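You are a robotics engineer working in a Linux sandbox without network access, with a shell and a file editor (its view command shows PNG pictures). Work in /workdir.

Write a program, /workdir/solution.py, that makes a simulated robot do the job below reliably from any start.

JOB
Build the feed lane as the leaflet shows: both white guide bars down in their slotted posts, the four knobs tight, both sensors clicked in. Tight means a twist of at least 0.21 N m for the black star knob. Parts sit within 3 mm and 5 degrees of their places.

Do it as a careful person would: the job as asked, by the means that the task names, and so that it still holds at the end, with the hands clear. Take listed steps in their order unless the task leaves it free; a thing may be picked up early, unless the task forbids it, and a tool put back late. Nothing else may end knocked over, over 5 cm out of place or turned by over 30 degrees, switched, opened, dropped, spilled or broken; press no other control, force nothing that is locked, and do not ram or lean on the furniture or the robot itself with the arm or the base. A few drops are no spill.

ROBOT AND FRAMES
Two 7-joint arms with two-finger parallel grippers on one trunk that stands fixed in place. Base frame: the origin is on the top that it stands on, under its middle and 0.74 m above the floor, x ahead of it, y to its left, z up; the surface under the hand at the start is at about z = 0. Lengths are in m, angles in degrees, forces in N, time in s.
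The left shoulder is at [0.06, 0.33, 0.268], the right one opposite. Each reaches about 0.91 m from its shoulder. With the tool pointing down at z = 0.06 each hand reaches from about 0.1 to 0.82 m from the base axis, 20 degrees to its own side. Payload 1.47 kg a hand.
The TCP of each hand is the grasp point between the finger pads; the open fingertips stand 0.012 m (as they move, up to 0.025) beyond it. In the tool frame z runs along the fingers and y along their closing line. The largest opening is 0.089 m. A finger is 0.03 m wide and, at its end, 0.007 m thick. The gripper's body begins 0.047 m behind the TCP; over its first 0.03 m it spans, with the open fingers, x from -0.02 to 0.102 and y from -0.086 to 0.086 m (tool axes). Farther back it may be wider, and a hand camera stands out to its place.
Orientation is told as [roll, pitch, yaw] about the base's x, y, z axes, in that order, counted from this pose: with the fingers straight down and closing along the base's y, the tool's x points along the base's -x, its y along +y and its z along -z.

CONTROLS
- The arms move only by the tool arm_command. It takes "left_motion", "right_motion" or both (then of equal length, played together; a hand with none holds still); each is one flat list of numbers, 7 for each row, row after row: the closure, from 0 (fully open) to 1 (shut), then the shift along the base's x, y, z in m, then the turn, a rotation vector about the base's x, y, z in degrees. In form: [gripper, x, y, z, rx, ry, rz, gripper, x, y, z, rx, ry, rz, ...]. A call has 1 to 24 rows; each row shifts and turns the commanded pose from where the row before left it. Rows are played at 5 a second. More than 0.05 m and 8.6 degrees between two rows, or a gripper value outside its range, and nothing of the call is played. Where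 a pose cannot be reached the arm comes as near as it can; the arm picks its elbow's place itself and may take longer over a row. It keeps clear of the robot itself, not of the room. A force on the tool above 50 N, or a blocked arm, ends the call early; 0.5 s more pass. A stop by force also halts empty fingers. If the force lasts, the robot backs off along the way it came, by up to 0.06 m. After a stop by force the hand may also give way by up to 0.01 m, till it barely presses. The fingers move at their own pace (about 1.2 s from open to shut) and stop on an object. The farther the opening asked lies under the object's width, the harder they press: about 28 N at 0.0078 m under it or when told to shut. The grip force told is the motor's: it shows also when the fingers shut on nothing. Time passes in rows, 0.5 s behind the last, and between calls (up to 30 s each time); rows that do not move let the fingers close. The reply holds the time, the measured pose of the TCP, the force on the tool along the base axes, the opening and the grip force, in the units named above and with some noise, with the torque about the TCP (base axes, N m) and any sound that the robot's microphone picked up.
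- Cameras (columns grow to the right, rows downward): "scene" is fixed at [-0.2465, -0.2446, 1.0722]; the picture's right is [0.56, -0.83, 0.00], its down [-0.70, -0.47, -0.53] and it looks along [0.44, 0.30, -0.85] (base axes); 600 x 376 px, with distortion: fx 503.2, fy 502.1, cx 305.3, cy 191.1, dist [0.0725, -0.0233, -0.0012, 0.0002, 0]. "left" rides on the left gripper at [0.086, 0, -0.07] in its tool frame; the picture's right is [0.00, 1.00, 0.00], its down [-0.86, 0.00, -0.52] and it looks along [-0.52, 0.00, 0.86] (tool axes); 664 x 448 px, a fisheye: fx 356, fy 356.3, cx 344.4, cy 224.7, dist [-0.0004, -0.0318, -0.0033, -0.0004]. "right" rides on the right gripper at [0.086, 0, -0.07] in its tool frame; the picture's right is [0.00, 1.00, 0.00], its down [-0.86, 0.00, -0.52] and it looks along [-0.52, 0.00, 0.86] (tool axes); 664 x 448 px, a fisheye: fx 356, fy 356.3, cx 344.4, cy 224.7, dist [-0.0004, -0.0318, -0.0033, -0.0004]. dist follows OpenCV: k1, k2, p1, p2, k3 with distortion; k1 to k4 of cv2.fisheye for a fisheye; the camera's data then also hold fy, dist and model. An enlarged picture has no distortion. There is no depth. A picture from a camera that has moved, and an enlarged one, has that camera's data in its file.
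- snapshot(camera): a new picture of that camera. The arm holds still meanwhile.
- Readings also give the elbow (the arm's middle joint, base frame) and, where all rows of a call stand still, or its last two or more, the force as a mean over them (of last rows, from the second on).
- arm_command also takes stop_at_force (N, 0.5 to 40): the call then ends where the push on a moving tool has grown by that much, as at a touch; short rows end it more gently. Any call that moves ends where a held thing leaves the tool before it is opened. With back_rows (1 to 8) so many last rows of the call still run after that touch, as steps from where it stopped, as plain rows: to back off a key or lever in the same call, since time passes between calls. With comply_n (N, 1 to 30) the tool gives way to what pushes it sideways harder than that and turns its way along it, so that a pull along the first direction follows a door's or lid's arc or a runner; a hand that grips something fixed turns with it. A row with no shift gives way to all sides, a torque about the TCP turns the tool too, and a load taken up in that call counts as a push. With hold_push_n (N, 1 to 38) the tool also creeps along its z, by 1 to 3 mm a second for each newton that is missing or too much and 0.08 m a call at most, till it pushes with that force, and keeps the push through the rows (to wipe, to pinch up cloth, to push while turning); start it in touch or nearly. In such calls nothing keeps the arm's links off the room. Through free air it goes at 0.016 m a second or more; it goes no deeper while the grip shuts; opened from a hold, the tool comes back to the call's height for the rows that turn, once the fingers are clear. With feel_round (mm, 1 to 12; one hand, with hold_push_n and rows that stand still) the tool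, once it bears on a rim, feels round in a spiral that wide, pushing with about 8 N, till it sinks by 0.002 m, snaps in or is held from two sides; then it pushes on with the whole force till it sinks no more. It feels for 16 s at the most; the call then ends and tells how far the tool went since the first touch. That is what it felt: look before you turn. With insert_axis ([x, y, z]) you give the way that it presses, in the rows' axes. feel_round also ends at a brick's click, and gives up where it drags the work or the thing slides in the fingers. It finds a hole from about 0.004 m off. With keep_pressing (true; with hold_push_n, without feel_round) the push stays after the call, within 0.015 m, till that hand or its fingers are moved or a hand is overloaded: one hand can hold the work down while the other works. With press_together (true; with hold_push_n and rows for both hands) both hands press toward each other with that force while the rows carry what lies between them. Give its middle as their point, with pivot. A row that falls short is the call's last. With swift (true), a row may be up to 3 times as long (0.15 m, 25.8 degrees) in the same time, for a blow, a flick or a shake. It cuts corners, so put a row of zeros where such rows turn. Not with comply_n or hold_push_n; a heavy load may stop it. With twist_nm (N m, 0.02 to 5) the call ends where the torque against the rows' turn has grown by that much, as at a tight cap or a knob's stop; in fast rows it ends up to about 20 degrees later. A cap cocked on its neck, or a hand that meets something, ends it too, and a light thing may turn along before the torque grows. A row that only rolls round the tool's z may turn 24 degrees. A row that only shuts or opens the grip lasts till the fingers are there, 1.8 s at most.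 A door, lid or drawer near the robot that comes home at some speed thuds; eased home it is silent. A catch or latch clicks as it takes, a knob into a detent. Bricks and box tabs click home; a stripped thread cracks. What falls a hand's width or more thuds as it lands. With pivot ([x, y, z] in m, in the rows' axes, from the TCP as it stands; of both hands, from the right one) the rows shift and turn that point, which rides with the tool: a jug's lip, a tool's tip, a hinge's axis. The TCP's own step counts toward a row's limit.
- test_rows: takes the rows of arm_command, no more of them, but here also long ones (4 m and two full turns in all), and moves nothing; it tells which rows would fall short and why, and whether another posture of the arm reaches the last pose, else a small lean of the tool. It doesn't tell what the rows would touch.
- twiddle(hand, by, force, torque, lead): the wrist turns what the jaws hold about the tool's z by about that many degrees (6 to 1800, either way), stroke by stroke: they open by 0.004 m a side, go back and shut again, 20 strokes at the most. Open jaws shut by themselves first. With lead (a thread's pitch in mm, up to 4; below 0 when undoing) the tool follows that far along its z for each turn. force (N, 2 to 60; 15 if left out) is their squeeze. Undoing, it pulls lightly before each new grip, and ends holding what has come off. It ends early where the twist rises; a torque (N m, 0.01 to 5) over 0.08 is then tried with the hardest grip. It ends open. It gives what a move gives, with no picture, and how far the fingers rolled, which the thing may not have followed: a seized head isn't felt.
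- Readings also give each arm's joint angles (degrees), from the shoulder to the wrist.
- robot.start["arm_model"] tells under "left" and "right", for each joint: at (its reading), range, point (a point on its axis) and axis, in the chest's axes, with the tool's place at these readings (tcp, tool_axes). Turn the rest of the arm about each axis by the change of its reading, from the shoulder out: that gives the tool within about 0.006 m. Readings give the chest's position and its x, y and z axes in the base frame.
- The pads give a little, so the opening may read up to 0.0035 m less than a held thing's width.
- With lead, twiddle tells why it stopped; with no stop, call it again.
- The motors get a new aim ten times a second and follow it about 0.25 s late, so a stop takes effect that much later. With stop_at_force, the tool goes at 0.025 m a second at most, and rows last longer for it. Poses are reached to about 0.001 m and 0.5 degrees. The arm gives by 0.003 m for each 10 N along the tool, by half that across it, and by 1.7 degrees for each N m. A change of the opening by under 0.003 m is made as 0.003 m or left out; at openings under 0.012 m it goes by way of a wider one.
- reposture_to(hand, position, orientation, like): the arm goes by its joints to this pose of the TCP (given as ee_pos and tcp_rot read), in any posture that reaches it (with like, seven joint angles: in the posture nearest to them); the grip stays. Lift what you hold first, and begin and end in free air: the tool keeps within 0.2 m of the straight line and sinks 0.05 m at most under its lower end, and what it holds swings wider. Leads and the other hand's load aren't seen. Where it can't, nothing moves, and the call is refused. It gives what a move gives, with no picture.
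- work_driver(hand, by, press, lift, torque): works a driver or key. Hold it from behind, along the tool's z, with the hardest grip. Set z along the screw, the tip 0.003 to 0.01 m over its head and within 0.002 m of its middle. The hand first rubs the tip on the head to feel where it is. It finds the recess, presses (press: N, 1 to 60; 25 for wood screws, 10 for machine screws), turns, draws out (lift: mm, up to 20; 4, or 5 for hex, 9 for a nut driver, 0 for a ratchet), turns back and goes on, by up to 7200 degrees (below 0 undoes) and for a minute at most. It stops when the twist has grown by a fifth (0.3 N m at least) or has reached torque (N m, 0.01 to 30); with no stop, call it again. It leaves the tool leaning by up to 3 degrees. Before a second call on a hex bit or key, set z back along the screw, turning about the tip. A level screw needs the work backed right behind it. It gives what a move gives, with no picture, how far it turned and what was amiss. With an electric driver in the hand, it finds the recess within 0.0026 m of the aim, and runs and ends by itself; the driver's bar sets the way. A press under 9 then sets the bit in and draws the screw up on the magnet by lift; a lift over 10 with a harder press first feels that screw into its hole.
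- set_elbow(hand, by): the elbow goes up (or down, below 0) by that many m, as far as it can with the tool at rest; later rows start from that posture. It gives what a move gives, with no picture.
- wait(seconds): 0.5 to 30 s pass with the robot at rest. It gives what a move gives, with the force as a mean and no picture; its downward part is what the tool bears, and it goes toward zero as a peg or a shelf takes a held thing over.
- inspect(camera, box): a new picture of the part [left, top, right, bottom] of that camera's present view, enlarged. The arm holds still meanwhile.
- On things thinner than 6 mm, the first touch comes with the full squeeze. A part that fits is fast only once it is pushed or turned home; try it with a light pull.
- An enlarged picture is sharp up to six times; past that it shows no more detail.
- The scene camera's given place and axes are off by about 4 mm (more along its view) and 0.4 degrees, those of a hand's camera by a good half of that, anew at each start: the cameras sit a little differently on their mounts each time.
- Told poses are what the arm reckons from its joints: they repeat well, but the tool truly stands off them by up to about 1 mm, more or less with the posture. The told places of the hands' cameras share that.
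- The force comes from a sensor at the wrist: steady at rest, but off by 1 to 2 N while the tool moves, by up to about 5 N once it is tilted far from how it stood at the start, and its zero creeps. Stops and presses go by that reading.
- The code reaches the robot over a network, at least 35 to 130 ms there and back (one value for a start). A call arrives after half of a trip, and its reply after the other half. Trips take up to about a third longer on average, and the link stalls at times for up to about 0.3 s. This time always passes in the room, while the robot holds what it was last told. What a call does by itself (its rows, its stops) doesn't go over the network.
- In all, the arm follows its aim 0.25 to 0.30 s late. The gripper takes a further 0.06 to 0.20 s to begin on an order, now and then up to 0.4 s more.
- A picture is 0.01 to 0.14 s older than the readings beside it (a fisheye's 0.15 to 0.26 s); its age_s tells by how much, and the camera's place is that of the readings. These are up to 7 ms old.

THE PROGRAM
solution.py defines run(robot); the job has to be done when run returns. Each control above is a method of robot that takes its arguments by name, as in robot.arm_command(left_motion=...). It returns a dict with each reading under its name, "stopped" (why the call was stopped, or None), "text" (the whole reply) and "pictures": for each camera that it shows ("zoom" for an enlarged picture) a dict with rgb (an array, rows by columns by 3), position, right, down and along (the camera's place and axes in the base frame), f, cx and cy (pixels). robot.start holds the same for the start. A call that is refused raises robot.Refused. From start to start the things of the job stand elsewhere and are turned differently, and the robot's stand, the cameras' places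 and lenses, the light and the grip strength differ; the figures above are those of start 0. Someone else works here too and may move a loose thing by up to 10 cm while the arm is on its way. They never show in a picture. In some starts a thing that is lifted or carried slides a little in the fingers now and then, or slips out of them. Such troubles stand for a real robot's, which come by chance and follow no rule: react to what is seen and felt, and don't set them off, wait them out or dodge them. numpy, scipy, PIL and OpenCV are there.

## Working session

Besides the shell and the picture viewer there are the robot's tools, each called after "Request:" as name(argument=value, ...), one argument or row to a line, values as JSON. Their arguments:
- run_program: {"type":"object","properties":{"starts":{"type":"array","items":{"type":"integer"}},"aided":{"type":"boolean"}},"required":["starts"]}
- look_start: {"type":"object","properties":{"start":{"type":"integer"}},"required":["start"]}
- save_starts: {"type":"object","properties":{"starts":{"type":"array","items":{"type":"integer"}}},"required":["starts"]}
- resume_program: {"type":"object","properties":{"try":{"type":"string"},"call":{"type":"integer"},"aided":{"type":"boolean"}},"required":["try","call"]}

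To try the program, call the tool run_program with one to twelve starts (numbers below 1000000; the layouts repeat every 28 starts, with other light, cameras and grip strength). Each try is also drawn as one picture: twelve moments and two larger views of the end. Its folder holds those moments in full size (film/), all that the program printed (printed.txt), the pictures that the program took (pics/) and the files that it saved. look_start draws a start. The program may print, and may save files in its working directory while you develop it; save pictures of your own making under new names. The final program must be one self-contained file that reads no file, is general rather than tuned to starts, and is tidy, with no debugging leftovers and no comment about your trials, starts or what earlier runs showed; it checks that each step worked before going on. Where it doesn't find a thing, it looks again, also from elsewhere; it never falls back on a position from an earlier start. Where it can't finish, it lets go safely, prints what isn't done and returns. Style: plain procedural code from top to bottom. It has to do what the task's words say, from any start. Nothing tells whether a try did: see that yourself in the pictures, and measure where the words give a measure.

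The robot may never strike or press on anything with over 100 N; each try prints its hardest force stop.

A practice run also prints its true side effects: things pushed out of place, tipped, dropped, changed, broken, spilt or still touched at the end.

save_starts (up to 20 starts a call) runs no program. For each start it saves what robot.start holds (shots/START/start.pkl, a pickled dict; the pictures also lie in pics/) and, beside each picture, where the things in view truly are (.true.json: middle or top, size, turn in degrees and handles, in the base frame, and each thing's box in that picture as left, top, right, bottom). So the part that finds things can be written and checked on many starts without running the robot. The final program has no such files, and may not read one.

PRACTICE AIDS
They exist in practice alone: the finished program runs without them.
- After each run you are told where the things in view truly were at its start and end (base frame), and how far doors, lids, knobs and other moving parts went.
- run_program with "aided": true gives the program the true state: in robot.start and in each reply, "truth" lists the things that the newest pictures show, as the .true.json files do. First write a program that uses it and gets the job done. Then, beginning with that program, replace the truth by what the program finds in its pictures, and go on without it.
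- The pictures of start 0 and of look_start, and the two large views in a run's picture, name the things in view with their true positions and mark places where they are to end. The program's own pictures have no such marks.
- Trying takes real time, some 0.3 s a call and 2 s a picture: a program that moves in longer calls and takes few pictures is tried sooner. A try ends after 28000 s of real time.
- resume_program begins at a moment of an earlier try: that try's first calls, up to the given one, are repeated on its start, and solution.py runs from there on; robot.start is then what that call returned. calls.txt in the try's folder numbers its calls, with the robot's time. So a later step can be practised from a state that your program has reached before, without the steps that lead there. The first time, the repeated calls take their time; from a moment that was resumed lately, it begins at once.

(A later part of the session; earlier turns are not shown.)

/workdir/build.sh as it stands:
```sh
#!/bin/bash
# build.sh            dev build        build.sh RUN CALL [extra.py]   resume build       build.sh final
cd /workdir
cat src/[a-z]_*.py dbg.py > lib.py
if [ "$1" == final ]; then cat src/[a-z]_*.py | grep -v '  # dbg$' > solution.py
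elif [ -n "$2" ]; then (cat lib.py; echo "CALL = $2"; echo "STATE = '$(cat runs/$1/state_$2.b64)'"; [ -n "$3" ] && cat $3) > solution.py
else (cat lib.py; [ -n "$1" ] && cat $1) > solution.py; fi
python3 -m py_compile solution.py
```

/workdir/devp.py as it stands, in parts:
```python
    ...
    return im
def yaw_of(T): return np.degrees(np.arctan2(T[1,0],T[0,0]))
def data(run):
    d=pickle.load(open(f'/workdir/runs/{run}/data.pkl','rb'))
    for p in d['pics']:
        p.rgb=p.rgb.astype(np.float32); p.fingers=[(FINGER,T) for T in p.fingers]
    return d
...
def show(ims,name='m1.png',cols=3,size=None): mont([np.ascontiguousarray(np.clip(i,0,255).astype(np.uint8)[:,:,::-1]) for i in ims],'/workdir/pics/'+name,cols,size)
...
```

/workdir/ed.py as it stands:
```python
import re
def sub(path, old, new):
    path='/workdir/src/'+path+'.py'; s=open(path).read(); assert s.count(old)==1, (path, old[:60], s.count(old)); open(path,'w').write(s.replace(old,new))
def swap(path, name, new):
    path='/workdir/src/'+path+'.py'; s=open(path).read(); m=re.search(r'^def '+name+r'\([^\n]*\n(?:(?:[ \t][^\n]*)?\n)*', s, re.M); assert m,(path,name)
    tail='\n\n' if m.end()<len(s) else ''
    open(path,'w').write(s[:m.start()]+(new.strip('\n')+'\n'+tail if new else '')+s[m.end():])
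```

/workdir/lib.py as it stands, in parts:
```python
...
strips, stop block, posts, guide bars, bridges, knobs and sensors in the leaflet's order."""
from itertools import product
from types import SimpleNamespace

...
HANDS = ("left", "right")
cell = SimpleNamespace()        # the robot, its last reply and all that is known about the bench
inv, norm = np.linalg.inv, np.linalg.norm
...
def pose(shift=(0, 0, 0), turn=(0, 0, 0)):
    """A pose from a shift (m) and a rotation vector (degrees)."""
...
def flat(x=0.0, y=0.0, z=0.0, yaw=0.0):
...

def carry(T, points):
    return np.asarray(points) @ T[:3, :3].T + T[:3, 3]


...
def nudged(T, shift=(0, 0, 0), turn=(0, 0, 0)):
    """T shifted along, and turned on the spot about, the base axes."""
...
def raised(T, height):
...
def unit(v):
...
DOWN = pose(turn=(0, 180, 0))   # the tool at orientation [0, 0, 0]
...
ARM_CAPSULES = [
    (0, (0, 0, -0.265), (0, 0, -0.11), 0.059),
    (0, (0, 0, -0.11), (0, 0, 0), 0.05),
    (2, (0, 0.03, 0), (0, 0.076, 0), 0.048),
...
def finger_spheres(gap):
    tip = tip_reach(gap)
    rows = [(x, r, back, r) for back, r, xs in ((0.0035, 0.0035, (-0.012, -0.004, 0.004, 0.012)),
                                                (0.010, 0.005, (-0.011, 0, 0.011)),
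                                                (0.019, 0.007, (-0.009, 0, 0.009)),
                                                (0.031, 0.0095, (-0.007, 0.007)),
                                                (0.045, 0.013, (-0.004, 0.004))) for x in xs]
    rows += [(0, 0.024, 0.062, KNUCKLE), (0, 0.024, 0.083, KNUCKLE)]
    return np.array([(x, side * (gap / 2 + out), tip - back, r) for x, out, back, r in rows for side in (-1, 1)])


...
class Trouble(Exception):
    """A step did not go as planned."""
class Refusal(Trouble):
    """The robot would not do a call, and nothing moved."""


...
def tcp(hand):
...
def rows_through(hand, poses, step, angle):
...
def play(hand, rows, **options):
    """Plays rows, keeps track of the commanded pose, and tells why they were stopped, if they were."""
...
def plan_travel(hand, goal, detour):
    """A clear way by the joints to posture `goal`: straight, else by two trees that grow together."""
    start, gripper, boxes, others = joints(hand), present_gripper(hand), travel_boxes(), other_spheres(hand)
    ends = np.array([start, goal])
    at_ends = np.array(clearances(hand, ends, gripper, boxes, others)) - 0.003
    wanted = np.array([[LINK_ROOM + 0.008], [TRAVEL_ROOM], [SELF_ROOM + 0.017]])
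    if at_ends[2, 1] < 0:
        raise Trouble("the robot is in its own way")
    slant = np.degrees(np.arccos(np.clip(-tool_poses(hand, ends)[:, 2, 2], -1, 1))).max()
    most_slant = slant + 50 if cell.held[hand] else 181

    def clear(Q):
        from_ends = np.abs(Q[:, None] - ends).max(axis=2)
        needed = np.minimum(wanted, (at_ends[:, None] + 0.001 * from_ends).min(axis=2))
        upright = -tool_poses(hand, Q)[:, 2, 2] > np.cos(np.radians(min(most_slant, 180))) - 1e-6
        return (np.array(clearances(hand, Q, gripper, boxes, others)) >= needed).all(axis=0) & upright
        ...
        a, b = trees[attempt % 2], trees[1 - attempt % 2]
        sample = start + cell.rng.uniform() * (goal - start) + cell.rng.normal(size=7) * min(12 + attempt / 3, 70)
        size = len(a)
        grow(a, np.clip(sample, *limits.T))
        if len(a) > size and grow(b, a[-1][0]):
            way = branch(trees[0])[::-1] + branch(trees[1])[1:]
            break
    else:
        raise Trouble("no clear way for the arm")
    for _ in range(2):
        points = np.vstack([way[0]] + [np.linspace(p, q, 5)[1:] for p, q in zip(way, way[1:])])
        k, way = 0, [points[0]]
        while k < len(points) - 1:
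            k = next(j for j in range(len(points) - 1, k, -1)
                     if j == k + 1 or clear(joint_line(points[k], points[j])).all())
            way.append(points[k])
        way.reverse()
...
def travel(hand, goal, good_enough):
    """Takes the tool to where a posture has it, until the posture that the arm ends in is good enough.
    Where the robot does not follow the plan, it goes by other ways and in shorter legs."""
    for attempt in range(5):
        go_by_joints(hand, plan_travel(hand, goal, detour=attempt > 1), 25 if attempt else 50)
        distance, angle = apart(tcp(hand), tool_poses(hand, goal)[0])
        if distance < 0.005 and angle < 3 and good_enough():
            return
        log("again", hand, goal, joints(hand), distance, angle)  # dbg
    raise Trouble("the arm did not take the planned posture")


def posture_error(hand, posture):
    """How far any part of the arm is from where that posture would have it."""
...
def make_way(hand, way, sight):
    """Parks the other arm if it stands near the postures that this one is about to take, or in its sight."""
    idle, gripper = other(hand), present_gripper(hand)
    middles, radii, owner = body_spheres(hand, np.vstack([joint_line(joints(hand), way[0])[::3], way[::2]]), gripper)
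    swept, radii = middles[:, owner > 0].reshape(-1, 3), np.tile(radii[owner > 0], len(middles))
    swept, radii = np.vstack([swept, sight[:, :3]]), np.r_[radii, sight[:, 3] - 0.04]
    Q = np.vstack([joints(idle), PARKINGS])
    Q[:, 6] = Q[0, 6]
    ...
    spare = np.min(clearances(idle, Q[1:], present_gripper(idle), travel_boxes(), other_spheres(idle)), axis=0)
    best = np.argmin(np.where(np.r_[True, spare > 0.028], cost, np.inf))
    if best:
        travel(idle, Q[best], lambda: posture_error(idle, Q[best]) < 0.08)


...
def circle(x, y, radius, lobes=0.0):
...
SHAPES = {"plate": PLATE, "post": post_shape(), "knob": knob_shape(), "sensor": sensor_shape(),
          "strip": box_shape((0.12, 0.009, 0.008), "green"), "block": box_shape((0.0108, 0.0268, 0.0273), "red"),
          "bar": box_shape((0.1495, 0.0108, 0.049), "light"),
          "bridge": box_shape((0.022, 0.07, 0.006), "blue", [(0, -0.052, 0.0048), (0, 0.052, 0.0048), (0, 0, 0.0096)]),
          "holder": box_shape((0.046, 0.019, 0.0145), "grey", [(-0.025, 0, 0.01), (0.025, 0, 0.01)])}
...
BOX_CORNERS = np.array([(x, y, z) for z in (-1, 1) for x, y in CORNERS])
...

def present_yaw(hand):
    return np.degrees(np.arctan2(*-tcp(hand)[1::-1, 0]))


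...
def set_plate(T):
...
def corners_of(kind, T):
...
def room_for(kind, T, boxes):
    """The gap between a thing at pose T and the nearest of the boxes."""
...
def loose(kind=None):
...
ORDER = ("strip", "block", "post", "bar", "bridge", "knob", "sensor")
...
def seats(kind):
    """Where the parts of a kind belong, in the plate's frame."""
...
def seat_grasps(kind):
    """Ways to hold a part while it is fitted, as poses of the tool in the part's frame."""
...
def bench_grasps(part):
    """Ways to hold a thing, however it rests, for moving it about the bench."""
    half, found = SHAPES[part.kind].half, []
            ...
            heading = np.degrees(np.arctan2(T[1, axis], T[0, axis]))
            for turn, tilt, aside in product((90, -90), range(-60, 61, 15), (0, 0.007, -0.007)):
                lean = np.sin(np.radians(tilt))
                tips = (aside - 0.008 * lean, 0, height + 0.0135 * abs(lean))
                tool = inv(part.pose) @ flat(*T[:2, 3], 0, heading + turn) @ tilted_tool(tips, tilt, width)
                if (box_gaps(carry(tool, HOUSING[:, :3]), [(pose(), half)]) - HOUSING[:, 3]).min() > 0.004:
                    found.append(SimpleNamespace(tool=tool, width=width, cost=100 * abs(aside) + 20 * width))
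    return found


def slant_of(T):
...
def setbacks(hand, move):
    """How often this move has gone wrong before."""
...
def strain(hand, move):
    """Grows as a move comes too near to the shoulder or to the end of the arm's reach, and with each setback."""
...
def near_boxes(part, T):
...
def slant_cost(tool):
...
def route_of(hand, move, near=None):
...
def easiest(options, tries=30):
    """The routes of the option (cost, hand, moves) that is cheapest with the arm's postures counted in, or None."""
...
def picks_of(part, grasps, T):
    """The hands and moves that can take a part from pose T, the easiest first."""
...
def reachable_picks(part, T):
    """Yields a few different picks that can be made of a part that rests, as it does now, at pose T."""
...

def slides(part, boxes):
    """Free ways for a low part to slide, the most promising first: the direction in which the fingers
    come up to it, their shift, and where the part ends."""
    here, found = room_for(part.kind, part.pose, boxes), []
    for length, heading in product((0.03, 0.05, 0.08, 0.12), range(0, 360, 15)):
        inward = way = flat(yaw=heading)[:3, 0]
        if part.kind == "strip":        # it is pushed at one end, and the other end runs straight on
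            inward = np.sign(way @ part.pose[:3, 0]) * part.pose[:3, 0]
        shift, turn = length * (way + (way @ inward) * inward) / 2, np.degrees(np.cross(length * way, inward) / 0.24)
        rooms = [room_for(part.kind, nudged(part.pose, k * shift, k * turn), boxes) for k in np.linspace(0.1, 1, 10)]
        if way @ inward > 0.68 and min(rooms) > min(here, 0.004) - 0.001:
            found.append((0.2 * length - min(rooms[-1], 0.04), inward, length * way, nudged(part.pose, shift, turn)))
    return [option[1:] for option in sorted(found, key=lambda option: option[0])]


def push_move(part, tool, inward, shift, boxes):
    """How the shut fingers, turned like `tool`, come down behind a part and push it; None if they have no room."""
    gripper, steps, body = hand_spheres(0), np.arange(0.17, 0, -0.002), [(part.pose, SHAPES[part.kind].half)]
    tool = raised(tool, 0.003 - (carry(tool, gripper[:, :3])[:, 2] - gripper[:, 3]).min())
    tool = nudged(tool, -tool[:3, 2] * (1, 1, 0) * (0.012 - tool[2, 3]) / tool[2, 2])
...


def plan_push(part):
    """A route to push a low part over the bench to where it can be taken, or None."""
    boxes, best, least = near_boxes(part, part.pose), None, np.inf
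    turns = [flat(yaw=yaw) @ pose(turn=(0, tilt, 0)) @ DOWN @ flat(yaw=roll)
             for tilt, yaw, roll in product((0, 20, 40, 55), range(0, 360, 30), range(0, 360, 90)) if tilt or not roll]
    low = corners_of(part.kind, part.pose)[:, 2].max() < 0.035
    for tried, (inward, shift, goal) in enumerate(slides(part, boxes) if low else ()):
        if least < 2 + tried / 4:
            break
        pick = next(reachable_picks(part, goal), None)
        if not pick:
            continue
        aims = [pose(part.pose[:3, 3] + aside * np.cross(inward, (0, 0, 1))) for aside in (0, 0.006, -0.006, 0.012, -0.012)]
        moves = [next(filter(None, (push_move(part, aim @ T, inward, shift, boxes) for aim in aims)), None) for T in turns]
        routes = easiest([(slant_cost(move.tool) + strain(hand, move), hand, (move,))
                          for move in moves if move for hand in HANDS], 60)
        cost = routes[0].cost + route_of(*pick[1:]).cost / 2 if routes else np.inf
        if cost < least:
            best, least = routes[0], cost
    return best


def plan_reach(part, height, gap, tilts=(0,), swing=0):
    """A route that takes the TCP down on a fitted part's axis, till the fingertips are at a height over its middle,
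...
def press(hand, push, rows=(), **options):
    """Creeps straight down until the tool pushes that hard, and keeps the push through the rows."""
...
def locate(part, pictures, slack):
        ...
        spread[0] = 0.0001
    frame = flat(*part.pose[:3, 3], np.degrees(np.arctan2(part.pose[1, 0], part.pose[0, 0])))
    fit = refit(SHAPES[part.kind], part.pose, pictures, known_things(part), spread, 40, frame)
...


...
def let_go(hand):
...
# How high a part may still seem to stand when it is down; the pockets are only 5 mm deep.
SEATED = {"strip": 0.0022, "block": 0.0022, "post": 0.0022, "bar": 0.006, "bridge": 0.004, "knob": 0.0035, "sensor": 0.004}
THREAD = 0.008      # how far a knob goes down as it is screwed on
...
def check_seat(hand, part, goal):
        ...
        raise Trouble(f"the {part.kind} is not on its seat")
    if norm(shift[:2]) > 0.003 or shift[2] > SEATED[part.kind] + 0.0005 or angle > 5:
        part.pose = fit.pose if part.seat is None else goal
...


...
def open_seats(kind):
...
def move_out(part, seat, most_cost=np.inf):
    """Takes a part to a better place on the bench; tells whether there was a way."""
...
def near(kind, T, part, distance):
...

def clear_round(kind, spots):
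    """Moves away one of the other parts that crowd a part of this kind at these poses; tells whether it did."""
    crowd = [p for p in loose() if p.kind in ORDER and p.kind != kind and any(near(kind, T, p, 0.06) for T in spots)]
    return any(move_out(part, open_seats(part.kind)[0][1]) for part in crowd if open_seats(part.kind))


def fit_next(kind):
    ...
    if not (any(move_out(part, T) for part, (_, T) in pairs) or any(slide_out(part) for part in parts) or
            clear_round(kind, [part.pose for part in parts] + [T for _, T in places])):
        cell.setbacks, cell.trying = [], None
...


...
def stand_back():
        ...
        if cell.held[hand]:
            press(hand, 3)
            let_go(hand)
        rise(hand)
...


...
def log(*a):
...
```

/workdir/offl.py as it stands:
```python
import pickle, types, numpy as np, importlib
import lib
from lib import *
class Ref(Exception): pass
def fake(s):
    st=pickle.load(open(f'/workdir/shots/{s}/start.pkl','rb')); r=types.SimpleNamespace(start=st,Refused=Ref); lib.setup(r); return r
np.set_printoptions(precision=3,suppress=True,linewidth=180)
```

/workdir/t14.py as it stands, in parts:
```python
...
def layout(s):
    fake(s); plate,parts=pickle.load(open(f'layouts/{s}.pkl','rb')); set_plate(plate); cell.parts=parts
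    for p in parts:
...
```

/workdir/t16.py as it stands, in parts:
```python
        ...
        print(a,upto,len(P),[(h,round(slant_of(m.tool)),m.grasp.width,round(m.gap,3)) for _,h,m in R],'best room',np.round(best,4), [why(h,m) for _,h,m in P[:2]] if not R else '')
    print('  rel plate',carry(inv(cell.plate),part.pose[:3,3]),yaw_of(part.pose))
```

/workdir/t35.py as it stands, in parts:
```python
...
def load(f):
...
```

```bash
cd /workdir; cat > t41.py <<'EOF'
from t14 import *
ims=[]
for s in map(int,sys.argv[1:]):
    if s<14: layout(s)
    else:
        fake(0); plate,parts=pickle.load(open(f'layouts/{s}.pkl','rb')); set_plate(plate); cell.parts=parts
    im=np.full((480,700,3),200,np.uint8); y0=cell.plate[1,3]
    def px(p): p=np.atleast_2d(p); return np.c_[350-(p[:,1]-y0)*600, 440-p[:,0]*600]
    for T,h in cell.fixed: cv2.polylines(im,[cv2.convexHull(px(carry(T,BOX_CORNERS*h)).astype(np.int32))],True,(0,0,0),1)
    for p in cell.parts:
        cv2.fillConvexPoly(im,cv2.convexHull(px(corners_of(p.kind,p.pose)).astype(np.int32)),dict(strip=(0,150,0),bar=(255,255,255),post=(255,255,200),knob=(0,0,0),sensor=(255,120,0),bridge=(0,0,255),block=(255,0,0),holder=(120,120,120))[p.kind])
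    for c,r in (((.06,.33),.074),((.06,-.33),.074),((0,0),.054)): cv2.circle(im,tuple(px(np.array(c))[0].astype(int).tolist()),int(r*600),(60,60,60),2)
    cv2.putText(im,str(s),(5,20),0,.7,(255,0,0),2); ims.append(im)
show(ims,cols=2)
EOF
OMP_NUM_THREADS=1 python3 t41.py 7 13 6 16; grep -h -A3 -E "plan strip" runs/021_*/log.txt | head -5; grep -h " seat strip" runs/021_*/log.txt runs/018_*/log.txt | cut -c1-110
```

```text
[144 195s] plan strip right [ 0.399 -0.148  0.008] 0 0.064 0.223
[150 205s] locate strip [ 1.62  0.27 -0.32] [-0.015  0.001  0.047] 0.838 [0.781 0.859] [0.353 0.126 0.776]
[152 207s] locate strip [-1.459 -0.673 -0.104] [-0.323  0.037  0.008] 0.757 [0.341 0.855] [0.1   0.052 0.343]
[156 213s] grip 18.0 [-0.56   0.268  0.122] [ 0.03 -0.83 -0.25]
--
[176 235s] seat strip [0.6  1.77 2.4 ] [ 1.21 -1.64  0.06] 0.726 [0.115 0.146 0.202]
[207 275s] seat strip [ 0.43   0.023 -0.099] [-0.17 -1.97 -0.07] 0.672 [0.12  0.157 0.207]
[104 143s] seat strip [ 0.709 -0.17  -0.146] [-0.155 -1.421  0.054] 0.699 [0.123 0.164 0.215]
[236 342s] seat strip [ 0.476 -0.341 -0.383] [-0.244 -0.078  0.013] 0.678 [0.138 0.163 0.316]
[115 182s] seat strip [0.49 1.06 2.31] [-1.201 -1.258  0.082] 0.675 [0.124 0.196 0.232]
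[146 224s] seat strip [-0.109  0.232  0.344] [-0.021 -1.401  0.021] 0.696 [0.122 0.167 0.21 ]
[113 171s] seat strip [-0.006 -0.73  -0.094] [-0.014 -0.9    0.068] 0.747 [0.122 0.167 0.207]
[162 229s] seat strip [ 0.394  0.169 -0.134] [ 0.056 -1.209 -0.212] 0.705 [0.12  0.179 0.208]
[223 286s] seat strip [-0.38 -1.27  4.64] [-1.481 -1.318 -0.109] 0.508 [0.116 0.166 0.263]
[256 325s] seat strip [-0.01  0.46  4.63] [-1.167  0.051  0.069] 0.427 [0.133 0.241 0.306]
[288 359s] seat strip [-0.308 -1.269  0.361] [-1.418 -0.049  0.077] 0.527 [0.149 0.2   0.315]
[333 421s] seat strip [0.168 0.63  0.016] [-0.04 -1.9   0.25] 0.71 [0.109 0.198 0.161]
[112 167s] seat strip [ 0.379 -0.093 -0.236] [-0.17 -1.66  0.02] 0.697 [0.123 0.202 0.216]
[115 149s] seat strip [ 0.395 -0.088 -0.009] [ 0.05 -1.59  0.09] 0.625 [0.122 0.175 0.213]
[147 203s] seat strip [-0.347  0.557 -0.035] [-0.014 -1.332  0.025] 0.77 [0.118 0.159 0.197]
[126 182s] seat strip [ 0.639  0.415 -0.047] [ 0.02 -1.51  0.04] 0.777 [0.12  0.156 0.208]
[171 249s] seat strip [ 0.29  0.25 -1.68] [-0.733  0.047 -0.089] 0.829 [0.14  0.185 0.942]
[116 164s] seat strip [ 0.487 -0.258 -0.108] [-0.14 -1.82 -0.01] 0.659 [0.121 0.158 0.208]
[295 498s] seat strip [ 0.387 -0.272  0.009] [ 0.1  -1.64 -0.02] 0.739 [0.11  0.185 0.168]
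[151 216s] seat strip [ 0.04   0.033 -0.302] [ 0.1  -1.83  0.25] 0.668 [0.111 0.184 0.227]
[188 268s] seat strip [ 0.314 -0.562  0.106] [ 0.008 -1.486  0.092] 0.672 [0.116 0.164 0.189]
[117 162s] seat strip [ 0.629 -0.661 -0.045] [ 0.01 -1.52 -0.03] 0.746 [0.119 0.159 0.208]
[109 152s] seat strip [ 0.555  0.298 -0.019] [ 0.06 -1.69  0.04] 0.742 [0.119 0.156 0.206]
[139 185s] seat strip [-0.007  0.149  0.052] [ 0.04 -1.71  0.02] 0.733 [0.12  0.16  0.211]
[146 202s] seat strip [ 0.321  0.296 -0.029] [-0.03 -1.56  0.21] 0.745 [0.119 0.158 0.204]
[177 241s] seat strip [ 0.102 -0.073 -0.455] [-0.24 -1.93  0.18] 0.658 [0.121 0.161 0.209]
[104 143s] seat strip [0.386 0.433 0.006] [ 0.029 -1.361  0.123] 0.733 [0.121 0.16  0.209]
[166 214s] seat strip [ 0.16  -0.626  0.134] [ 0.01 -2.04  0.02] 0.731 [0.107 0.209 0.164]
[104 142s] seat strip [-0.099 -0.203 -0.352] [-0.181 -1.431  0.029] 0.709 [0.122 0.162 0.214]
[114 165s] seat strip [-0.442 -0.266 -0.12 ] [ 0.092 -1.273  0.015] 0.729 [0.121 0.158 0.203]
[144 202s] seat strip [ 0.488  0.085 -0.008] [-0.01  -1.292  0.002] 0.737 [0.122 0.169 0.214]
[141 212s] seat strip [ 0.09 -0.54 -1.91] [-0.897  0.012 -0.118] 0.812 [0.141 0.186 0.959]
[174 255s] seat strip [ 0.784  0.024 -0.027] [ 0.01 -1.64  0.01] 0.738 [0.121 0.161 0.213]
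[119 174s] seat strip [ 0.573 -0.146  0.063] [-0.04 -2.   -0.15] 0.642 [0.116 0.172 0.247]
[156 224s] seat strip [-0.249  0.059 -0.332] [ 0.02 -1.52 -0.01] 0.668 [0.123 0.18  0.278]
[118 170s] seat strip [ 0.551 -0.016 -0.213] [-0.1  -1.63  0.06] 0.649 [0.123 0.163 0.216]
[148 202s] seat strip [ 0.515 -0.11  -0.017] [-0.15 -1.63 -0.06] 0.634 [0.123 0.161 0.217]
[117 166s] seat strip [-0.159  0.397 -0.171] [-0.102 -1.383  0.02 ] 0.66 [0.114 0.177 0.164]
[149 207s] seat strip [ 0.219 -0.245 -0.137] [-0.125 -1.121  0.252] 0.737 [0.121 0.162 0.206]
[121 177s] seat strip [ 0.44  0.13 -2.1 ] [-0.692  0.049  0.037] 0.83 [0.141 0.193 0.955]
[152 213s] seat strip [ 0.797 -0.124  0.056] [ 0.05 -1.62 -0.  ] 0.739 [0.12  0.162 0.21 ]
[113 156s] seat strip [ 0.8   -0.263  0.011] [-0.12 -1.67 -0.02] 0.722 [0.12  0.173 0.212]
[145 200s] seat strip [ 0.734 -0.418 -0.13 ] [-0.138 -1.189  0.003] 0.715 [0.122 0.18  0.21 ]
[119 168s] seat strip [ 0.331 -0.696  0.04 ] [-0.02 -1.57 -0.18] 0.739 [0.119 0.162 0.207]
[130 183s] seat strip [ 0.588 -0.183  0.082] [-0.01 -1.68 -0.08] 0.693 [0.121 0.167 0.213]
[160 216s] seat strip [0.419 0.164 0.172] [ 0.02 -1.7  -0.18] 0.719 [0.12  0.157 0.21 ]
```

View /workdir/pics/m1.png

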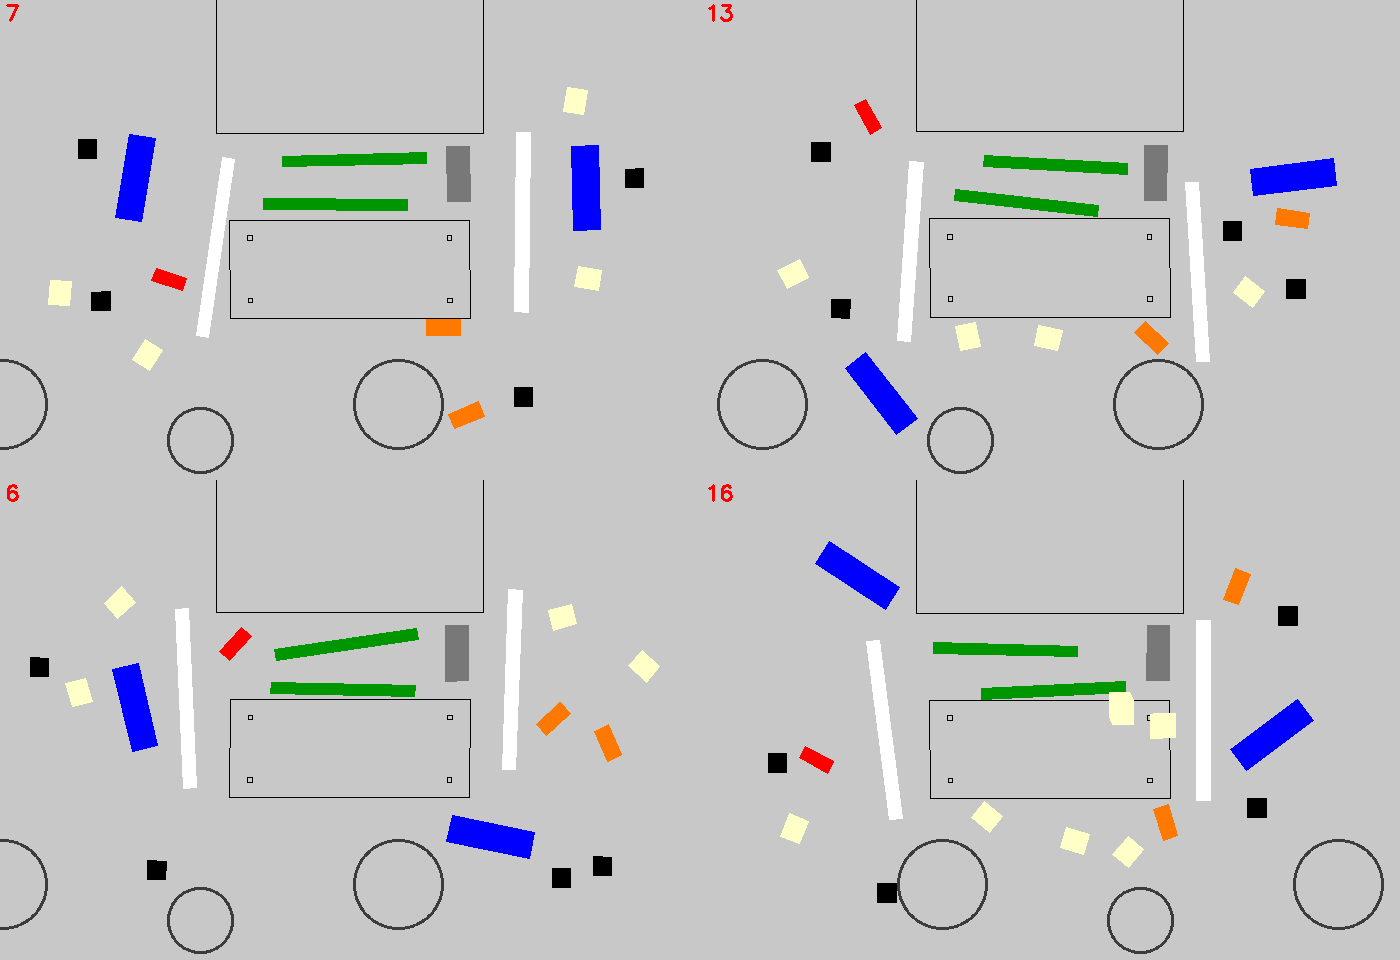

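```bash
cd /workdir; cat > t42.py <<'EOF'
from devp import *
import glob,re
R={}
for f in glob.glob('runs/021_*/log.txt')+glob.glob('runs/018_*/log.txt'):
    for l in open(f):
        m=re.search(r'\] seat (\w+) \[(.*?)\] \[(.*?)\] ([\d.]+)',l)
        if m:
            k=m[1]; sh=np.array(m[2].split(),float)/1000; tu=np.array(m[3].split(),float); G=seats(k)[0]
            R.setdefault(k,[]).append(1000*(corners_of(k,nudged(G,sh,tu))-corners_of(k,G))[:,2].max())
for k,v in R.items(): print(k,len(v),np.sort(v)[[0,len(v)//2]].round(1),np.sort(v)[-9:].round(1))
EOF
python3 t42.py; for r in 021_start1 021_start13 021_start15 021_start12 021_start18; do grep -E "sank|  at |seat strip" runs/$r/log.txt | awk '{print} /seat strip/{n++; if(n>=2) exit}' | cut -c1-70 | tr '\n' ';'; echo; done
```

```text
strip 46 [-0.6  0.4] [0.5 0.6 0.6 0.6 3.3 5.  5.2 7.1 8. ]
block 21 [-0.2  1.3] [1.6 1.6 1.7 1.7 1.9 1.9 2.  2.  3.3]
post 77 [-2.5 -0.6] [0.1 0.1 0.2 0.2 0.2 0.2 0.4 0.5 1.1]
bar 38 [1.8 2.8] [3.3 3.5 3.5 3.5 3.5 3.6 3.7 3.7 3.9]
bridge 38 [-1. -0.] [0.2 0.3 0.3 0.3 0.3 0.3 0.4 0.8 2. ]
knob 159 [-6.3  1. ] [2.7 2.7 2.9 3.1 3.1 3.5 6.3 8.4 8.5]
sensor 71 [1.  1.6] [2.6 2.6 2.6 2.7 2.9 2.9 3.2 3.5 4.3]
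[166 225s] sank 2.97 [-0.5 -0.9 -0.9];[167 226s]   at [0.82 0.51 1.87];[176 235s] seat strip [0.6  1.77 2.4 ] [ 1.21 -1.64  0.06] 0.726 [0.11;[197 264s] sank -1.8 [-0.8 -0.3  0.5];[198 265s]   at [ 0.49  0.57 -1.9 ];[207 275s] seat strip [ 0.43   0.023 -0.099] [-0.17 -1.97 -0.07] 0.672;
[103 153s] sank 3.82 [ 0.1  0.  -0.1];[104 154s]   at [0.42 0.69 2.62];[105 171s]   at [-0.18 -3.71  1.32];[115 182s] seat strip [0.49 1.06 2.31] [-1.201 -1.258  0.082] 0.675 [0;[135 206s] sank 4.05 [0.3 0.3 0.9];[136 207s]   at [ 0.64 -0.49  3.95];[137 216s]   pressed 10 {'feel_round': 4} stopped in row 2 (right hand;[137 216s]   at [-1.46  1.51  0.75];[146 224s] seat strip [-0.109  0.232  0.344] [-0.021 -1.401  0.021] 0.;
[213 278s] sank -4.25 [0.2 0.3 0.2];[214 279s]   at [ 0.47  0.18 -4.95];[223 286s] seat strip [-0.38 -1.27  4.64] [-1.481 -1.318 -0.109] 0.508;[246 316s] sank -8.45 [0.3 0.2 0.8];[247 317s]   at [ 0.48  0.09 -8.45];[256 325s] seat strip [-0.01  0.46  4.63] [-1.167  0.051  0.069] 0.427;
[94 133s] sank -0.063 [ 0.1 -0.3  0.9];[95 134s]   at [ 0.464  0.16  -0.463];[104 143s] seat strip [ 0.709 -0.17  -0.146] [-0.155 -1.421  0.054] 0.;[222 322s] sank -0.596 [-0.2 -0.2  0.6];[223 323s]   at [ 0.769  0.294 -0.596];[236 342s] seat strip [ 0.476 -0.341 -0.383] [-0.244 -0.078  0.013] 0.;
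[116 173s] sank -0.553 [-0.4 -0.4  0.1];[117 174s]   at [ 0.42 -0.08 -2.15];[126 182s] seat strip [ 0.639  0.415 -0.047] [ 0.02 -1.51  0.04] 0.777;[151 220s] sank 1.114 [ 0.1 -0.1  0.2];[152 221s]   at [ 0.084 -0.232  1.014];[171 249s] seat strip [ 0.29  0.25 -1.68] [-0.733  0.047 -0.089] 0.829;
```

```bash
cd /workdir; cat > p5.py <<'EOF'
from ed import *
sub('b_arm','(0.010, 0.005, (-0.011, 0, 0.011))','(0.011, 0.0066, (-0.009, 0, 0.009))')
sub('b_arm','    (0, (0, 0, -0.265), (0, 0, -0.11), 0.059),\n','    (0, (0, 0, -0.218), (0, 0, -0.2), 0.074),\n    (0, (0, 0, -0.265), (0, 0, -0.11), 0.06),\n')
sub('a_geom','def carry(T, points):','''def yaw_of(T):
    return np.degrees(np.arctan2(T[1, 0], T[0, 0]))


def carry(T, points):''')
sub('i_work','np.degrees(np.arctan2(part.pose[1, 0], part.pose[0, 0])))','yaw_of(part.pose))')
sub('f_find','''def present_yaw(hand):
    return np.degrees(np.arctan2(*-tcp(hand)[1::-1, 0]))
''','''def present_yaw(hand):
    return yaw_of(tcp(hand) @ DOWN)
''')
sub('c_move','"""The robot would not do a call, and nothing moved."""','"""A move could not be made, but nothing was touched."""')
sub('c_move','raise Trouble("the robot is in its own way")','raise Refusal("the robot is in its own way")')
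sub('c_move','raise Trouble("no clear way for the arm")','raise Refusal("no clear way for the arm")')
sub('c_move','raise Trouble("the arm did not take the planned posture")','raise Refusal("the arm did not take the planned posture")')
sub('c_move','''    best = np.argmin(np.where(np.r_[True, spare > 0.028], cost, np.inf))
    if best:
        travel(idle, Q[best], lambda: posture_error(idle, Q[best]) < 0.08)
''','''    for posture in [Q[k] for k in np.argsort(cost) if cost[k] < cost[0] and spare[k - 1] > 0.028][:3]:
        with suppress(Refusal):
            travel(idle, posture, lambda: posture_error(idle, posture) < 0.08)
            return
''')
sub('a_geom','from itertools import product\n','from contextlib import suppress\nfrom itertools import product\n')
sub('h_plan','''            for turn, tilt, aside in product((90, -90), range(-60, 61, 15), (0, 0.007, -0.007)):
                lean = np.sin(np.radians(tilt))
                tips = (aside - 0.008 * lean, 0, height + 0.0135 * abs(lean))
''','''            holds = list(product(range(-60, 61, 15), (0, 0.007, -0.007), (height,)))
            if part.kind == "strip":        # only an end of it may stand clear of the plate
                holds += product((0, 15, -15), (0.11, -0.11), (height, top - 0.0065))
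            for turn, (tilt, aside, level) in product((90, -90), holds):
                lean = np.sin(np.radians(tilt))
                tips = (aside - 0.008 * lean, 0, level + 0.0135 * abs(lean))
''')
sub('h_plan','cost=100 * abs(aside) + 20 * width))','cost=100 * (abs(aside) + level - height) + 20 * width))')
swap('h_plan','slides','''
def slides(part, boxes):
    """Free straight ways for a low part to slide, the most promising first; a strip slides only lengthwise."""
    here, found = room_for(part.kind, part.pose, boxes), []
    headings = yaw_of(part.pose) + np.array([0, 180]) if part.kind == "strip" else range(0, 360, 15)
    for length, heading in product((0.03, 0.055, 0.08, 0.1, 0.12, 0.14), headings):
        shift = length * flat(yaw=heading)[:3, 0]
        rooms = [room_for(part.kind, nudged(part.pose, k * shift), boxes) for k in np.linspace(0.1, 1, 10)]
        if min(rooms) > min(here, 0.004) - 0.001:
            found.append((0.2 * length - min(rooms[-1], 0.04), heading, shift))
    return [option[1:] for option in sorted(found, key=lambda option: option[0])]
''')
sub('h_plan','def push_move(part, tool, inward, shift, boxes):','def push_move(part, tool, shift, boxes):')
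sub('h_plan','''    tool = raised(tool, 0.003 - (carry''','''    inward = unit(shift)
    tool = raised(tool, 0.003 - (carry''')
swap('h_plan','plan_push','''
def plan_push(part):
    """A route to push a low part, with the flat of a finger, to where it can be taken; or None."""
    boxes, best, least = near_boxes(part, part.pose), None, np.inf
    turns = [flat(yaw=side) @ pose(turn=(lean, 0, 0)) @ pose(turn=(0, tilt, 0)) @ DOWN
             for side, lean, tilt in product((90, -90), (0, 20, -20, 40, -40), (0, 20, -20, 40, -40, 55, -55))]
    low = corners_of(part.kind, part.pose)[:, 2].max() < 0.035
    for tried, (heading, shift) in enumerate(slides(part, boxes) if low else ()):
        if least < 2 + tried / 4:
            break
        pick = next(reachable_picks(part, nudged(part.pose, shift)), None)
        if not pick:
            continue
        aims = [flat(*part.pose[:3, 3], heading) @ flat(y=0.004 * aside) for aside in (0, 1, -1, 2, -2, 3, -3)]
        moves = [next(filter(None, (push_move(part, aim @ T, shift, boxes) for aim in aims)), None)
                 for T in turns if slant_of(T) < 57]
        routes = easiest([(slant_cost(move.tool) + strain(hand, move), hand, (move,))
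                          for move in moves if move for hand in HANDS if not setbacks(hand, move)], 60)
        cost = routes[0].cost + route_of(*pick[1:]).cost / 2 if routes else np.inf
        if cost < least:
            best, least = routes[0], cost
    return best
''')
sub('i_work','SEATED = {"strip": 0.0022,','SEATED = {"strip": 0.0012,')
sub('i_work','''    if norm(shift[:2]) > 0.003 or shift[2] > SEATED[part.kind] + 0.0005 or angle > 5:''','''    if part.kind == "strip":        # one end may ride on the pocket's rim
        shift[2] += SHAPES["strip"].half[0] * abs(fit.pose[2, 0])
    if norm(shift[:2]) > 0.003 or shift[2] > SEATED[part.kind] + 0.0008 or angle > 5:''')
sub('i_work','''    crowd = [p for p in loose() if p.kind in ORDER and p.kind != kind and any(near(kind, T, p, 0.06) for T in spots)]
    return any(move_out(part, open_seats(part.kind)[0][1]) for part in crowd if open_seats(part.kind))
''','''    crowd = [p for p in loose() if p.kind in ORDER and p.kind != kind and any(near(kind, T, p, within) for T in spots)]
    return any(move_out(part, open_seats(part.kind)[0][1]) for part in crowd if open_seats(part.kind))
''')
sub('i_work','def clear_round(kind, spots):','def clear_round(kind, spots, within=0.06):')
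sub('i_work','''            clear_round(kind, [part.pose for part in parts] + [T for _, T in places])):''','''            clear_round(kind, [part.pose for part in parts] + [T for _, T in places]) or
            clear_round(kind, [part.pose for part in parts], 0.15)):''')
sub('i_work','''            press(hand, 3)
            let_go(hand)''','''            play(hand, rows_through(hand, [raised(tcp(hand), -tcp(hand)[2, 3])], 0.005, 2), stop_at_force=3)
            let_go(hand)''')
EOF
python3 p5.py; ./build.sh
sed -i 's/sh=(r.move.beyond-r.move.tool)\[:3,3\]; inw=.*else nudged(part.pose,sh);/sh=(r.move.beyond-r.move.tool)[:3,3]; part.pose=nudged(part.pose,sh-.004*unit(sh));/' t14.py
sed -i "s/    fake(s); plate,parts/    fake(s if s<14 else 0); plate,parts/; s/cell.parts=parts$/cell.parts=[p for p in parts if not over_plate(p.pose[:3,3])]/" t14.py
export OMP_NUM_THREADS=1; (timeout 550 python3 t14.py 6 7 14 19 > o1.txt 2>&1 &); timeout 550 python3 t14.py 16 13 12 > o2.txt 2>&1; sleep 20; cat o1.txt o2.txt
```

```text
6 stR <push stR0*1 [0.003 0.104]> (stR>0.21,0.11)[5] stL blR poR poR15 poL poL baR baL brR15*2 brL knR+r knR+r[10] knL+l (knR15>0.30,0.04)[5] knR+l seR36+r (seR30*2>0.30,0.04U)[14] seR+l 
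7 stR (stR>0.45,-0.22)[4] stR blR AHEAD sensor <push seL28*2 [ 0.    -0.034]>AHEAD sensor <push seR55*2 [-0.042  0.042]>[64]poR15 poR poR poR baR15 baR15 brR brL knR+r[10] knR*2+r knR+l knL+l seR41*3+l (seR30*5>0.30,0.04)[14] seR45+r 
14 stR (stR>0.30,0.11) stR (poL>0.45,-0.14) (blL15>0.30,0.13)[4] blR poR15 poR15 poL poR baR baR brR brL knR+r[10] knR+r knR+r (knL30>0.30,0.04)[5] knR+r (seR>0.45,-0.14)[4] seR35+r (seR15>0.30,0.04)[7] seL35+r 
19 stL (seL>0.25,-0.21) (baL>0.45,0.23)[9] (baL>0.45,0.23)[9] (baL>0.13,0.15)[9] (brL>0.46,0.14) (brR>0.57,-0.25) (baL>0.18,-0.13) blL poR poR poL poL15 baL baR brR brL (knL15>0.34,-0.13)[6] knR+r knL+l knL+l[10] (knL15>0.34,-0.13)[4] knR+r seL45+r seR45+l 
16 stL (poR15>0.42,-0.19) (baR>0.36,-0.12) (baR>0.36,-0.12) (baR>0.36,-0.12) (baR>0.36,-0.12) (baR>0.36,-0.12) (baR>0.36,-0.12) blL poR poR poL (poR30*6>0.46,0.05)[7] poL baR baL brR brL knR+r knL+r knL+l <push knL54*3 [-0.034  0.   ]>[30] (knL30*4>0.45,0.11)[18] knL+l[11] seL35+r (seL15*3>0.45,0.11)[11] seL35+l 
13 stR stR blR AHEAD sensor (baR*2>0.42,0.17)AHEAD sensor <push seR28*6 [0.    0.034]>AHEAD sensor (seR30*6>0.45,-0.10)[77]poR15 poR15 poR poL*2 [5]baL baL brR brR knR+r[11] knR+r knR+l knL+l seR36+r seR35+l 
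12 stR <push stR0*0 [0.    0.034]> (stL15>0.45,-0.02) stR blR AHEAD knob (knL*5>0.45,-0.07)[11]poL poL poR15 poR15*3 baR baL brR brL knR+r knR+l[8] knL+l[5] knL+l (seR30>0.45,-0.07U)[7] seL+l (seR*2>0.45,-0.07)[9] seR35+r 
```

```bash
cd /workdir; cat > t43.py <<'EOF'
from t14 import *
for s in (19,16):
    layout(s); p=min(loose('strip'),key=lambda p:p.pose[0,3]); cell.parts=[q for q in cell.parts if q is p or q.kind!='strip']
    boxes=near_boxes(p,p.pose); print(s,(inv(cell.plate)@p.pose)[:3,3],yaw_of(p.pose),room_for('strip',p.pose,boxes))
    for h,sh in slides(p,boxes):
        T=nudged(p.pose,sh); pk=picks_of(p,seat_grasps('strip')+bench_grasps(p),T)
        turns = [flat(yaw=side) @ pose(turn=(lean, 0, 0)) @ pose(turn=(0, tilt, 0)) @ DOWN for side, lean, tilt in product((90, -90), (0, 20, -20, 40, -40), (0, 20, -20, 40, -40, 55, -55))]
        aims = [flat(*p.pose[:3, 3], h) @ flat(y=0.004 * aside) for aside in (0, 1, -1, 2, -2, 3, -3)]
        moves = [next(filter(None, (push_move(p, aim @ R, sh, boxes) for aim in aims)), None) for R in turns if slant_of(R) < 57]
        print('  ',sh[:2],len(pk),bool(next(reachable_picks(p,T),None)),[round(slant_of(m.tool)) for m in moves if m])
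EOF
OMP_NUM_THREADS=1 python3 t43.py;  OMP_NUM_THREADS=1 python3 t41.py 19 14 12 17
```

```text
19 [0.099 0.027 0.008] 92.20912364832759 0.0035072710459290515
   [ 0.001 -0.03 ] 0 False [40, 20, 28, 44, 44, 54, 20, 20, 28, 44]
   [ 0.002 -0.055] 0 False [40, 20, 28, 44, 44, 54, 20, 20, 28, 44]
16 [ 0.098 -0.006  0.008] 93.01951259181807 0.0012773661483130097
   [ 0.002 -0.03 ] 0 False [0, 20, 40, 20, 28, 44, 44, 44, 54, 54, 0, 20, 28, 20, 28, 44, 44]
```

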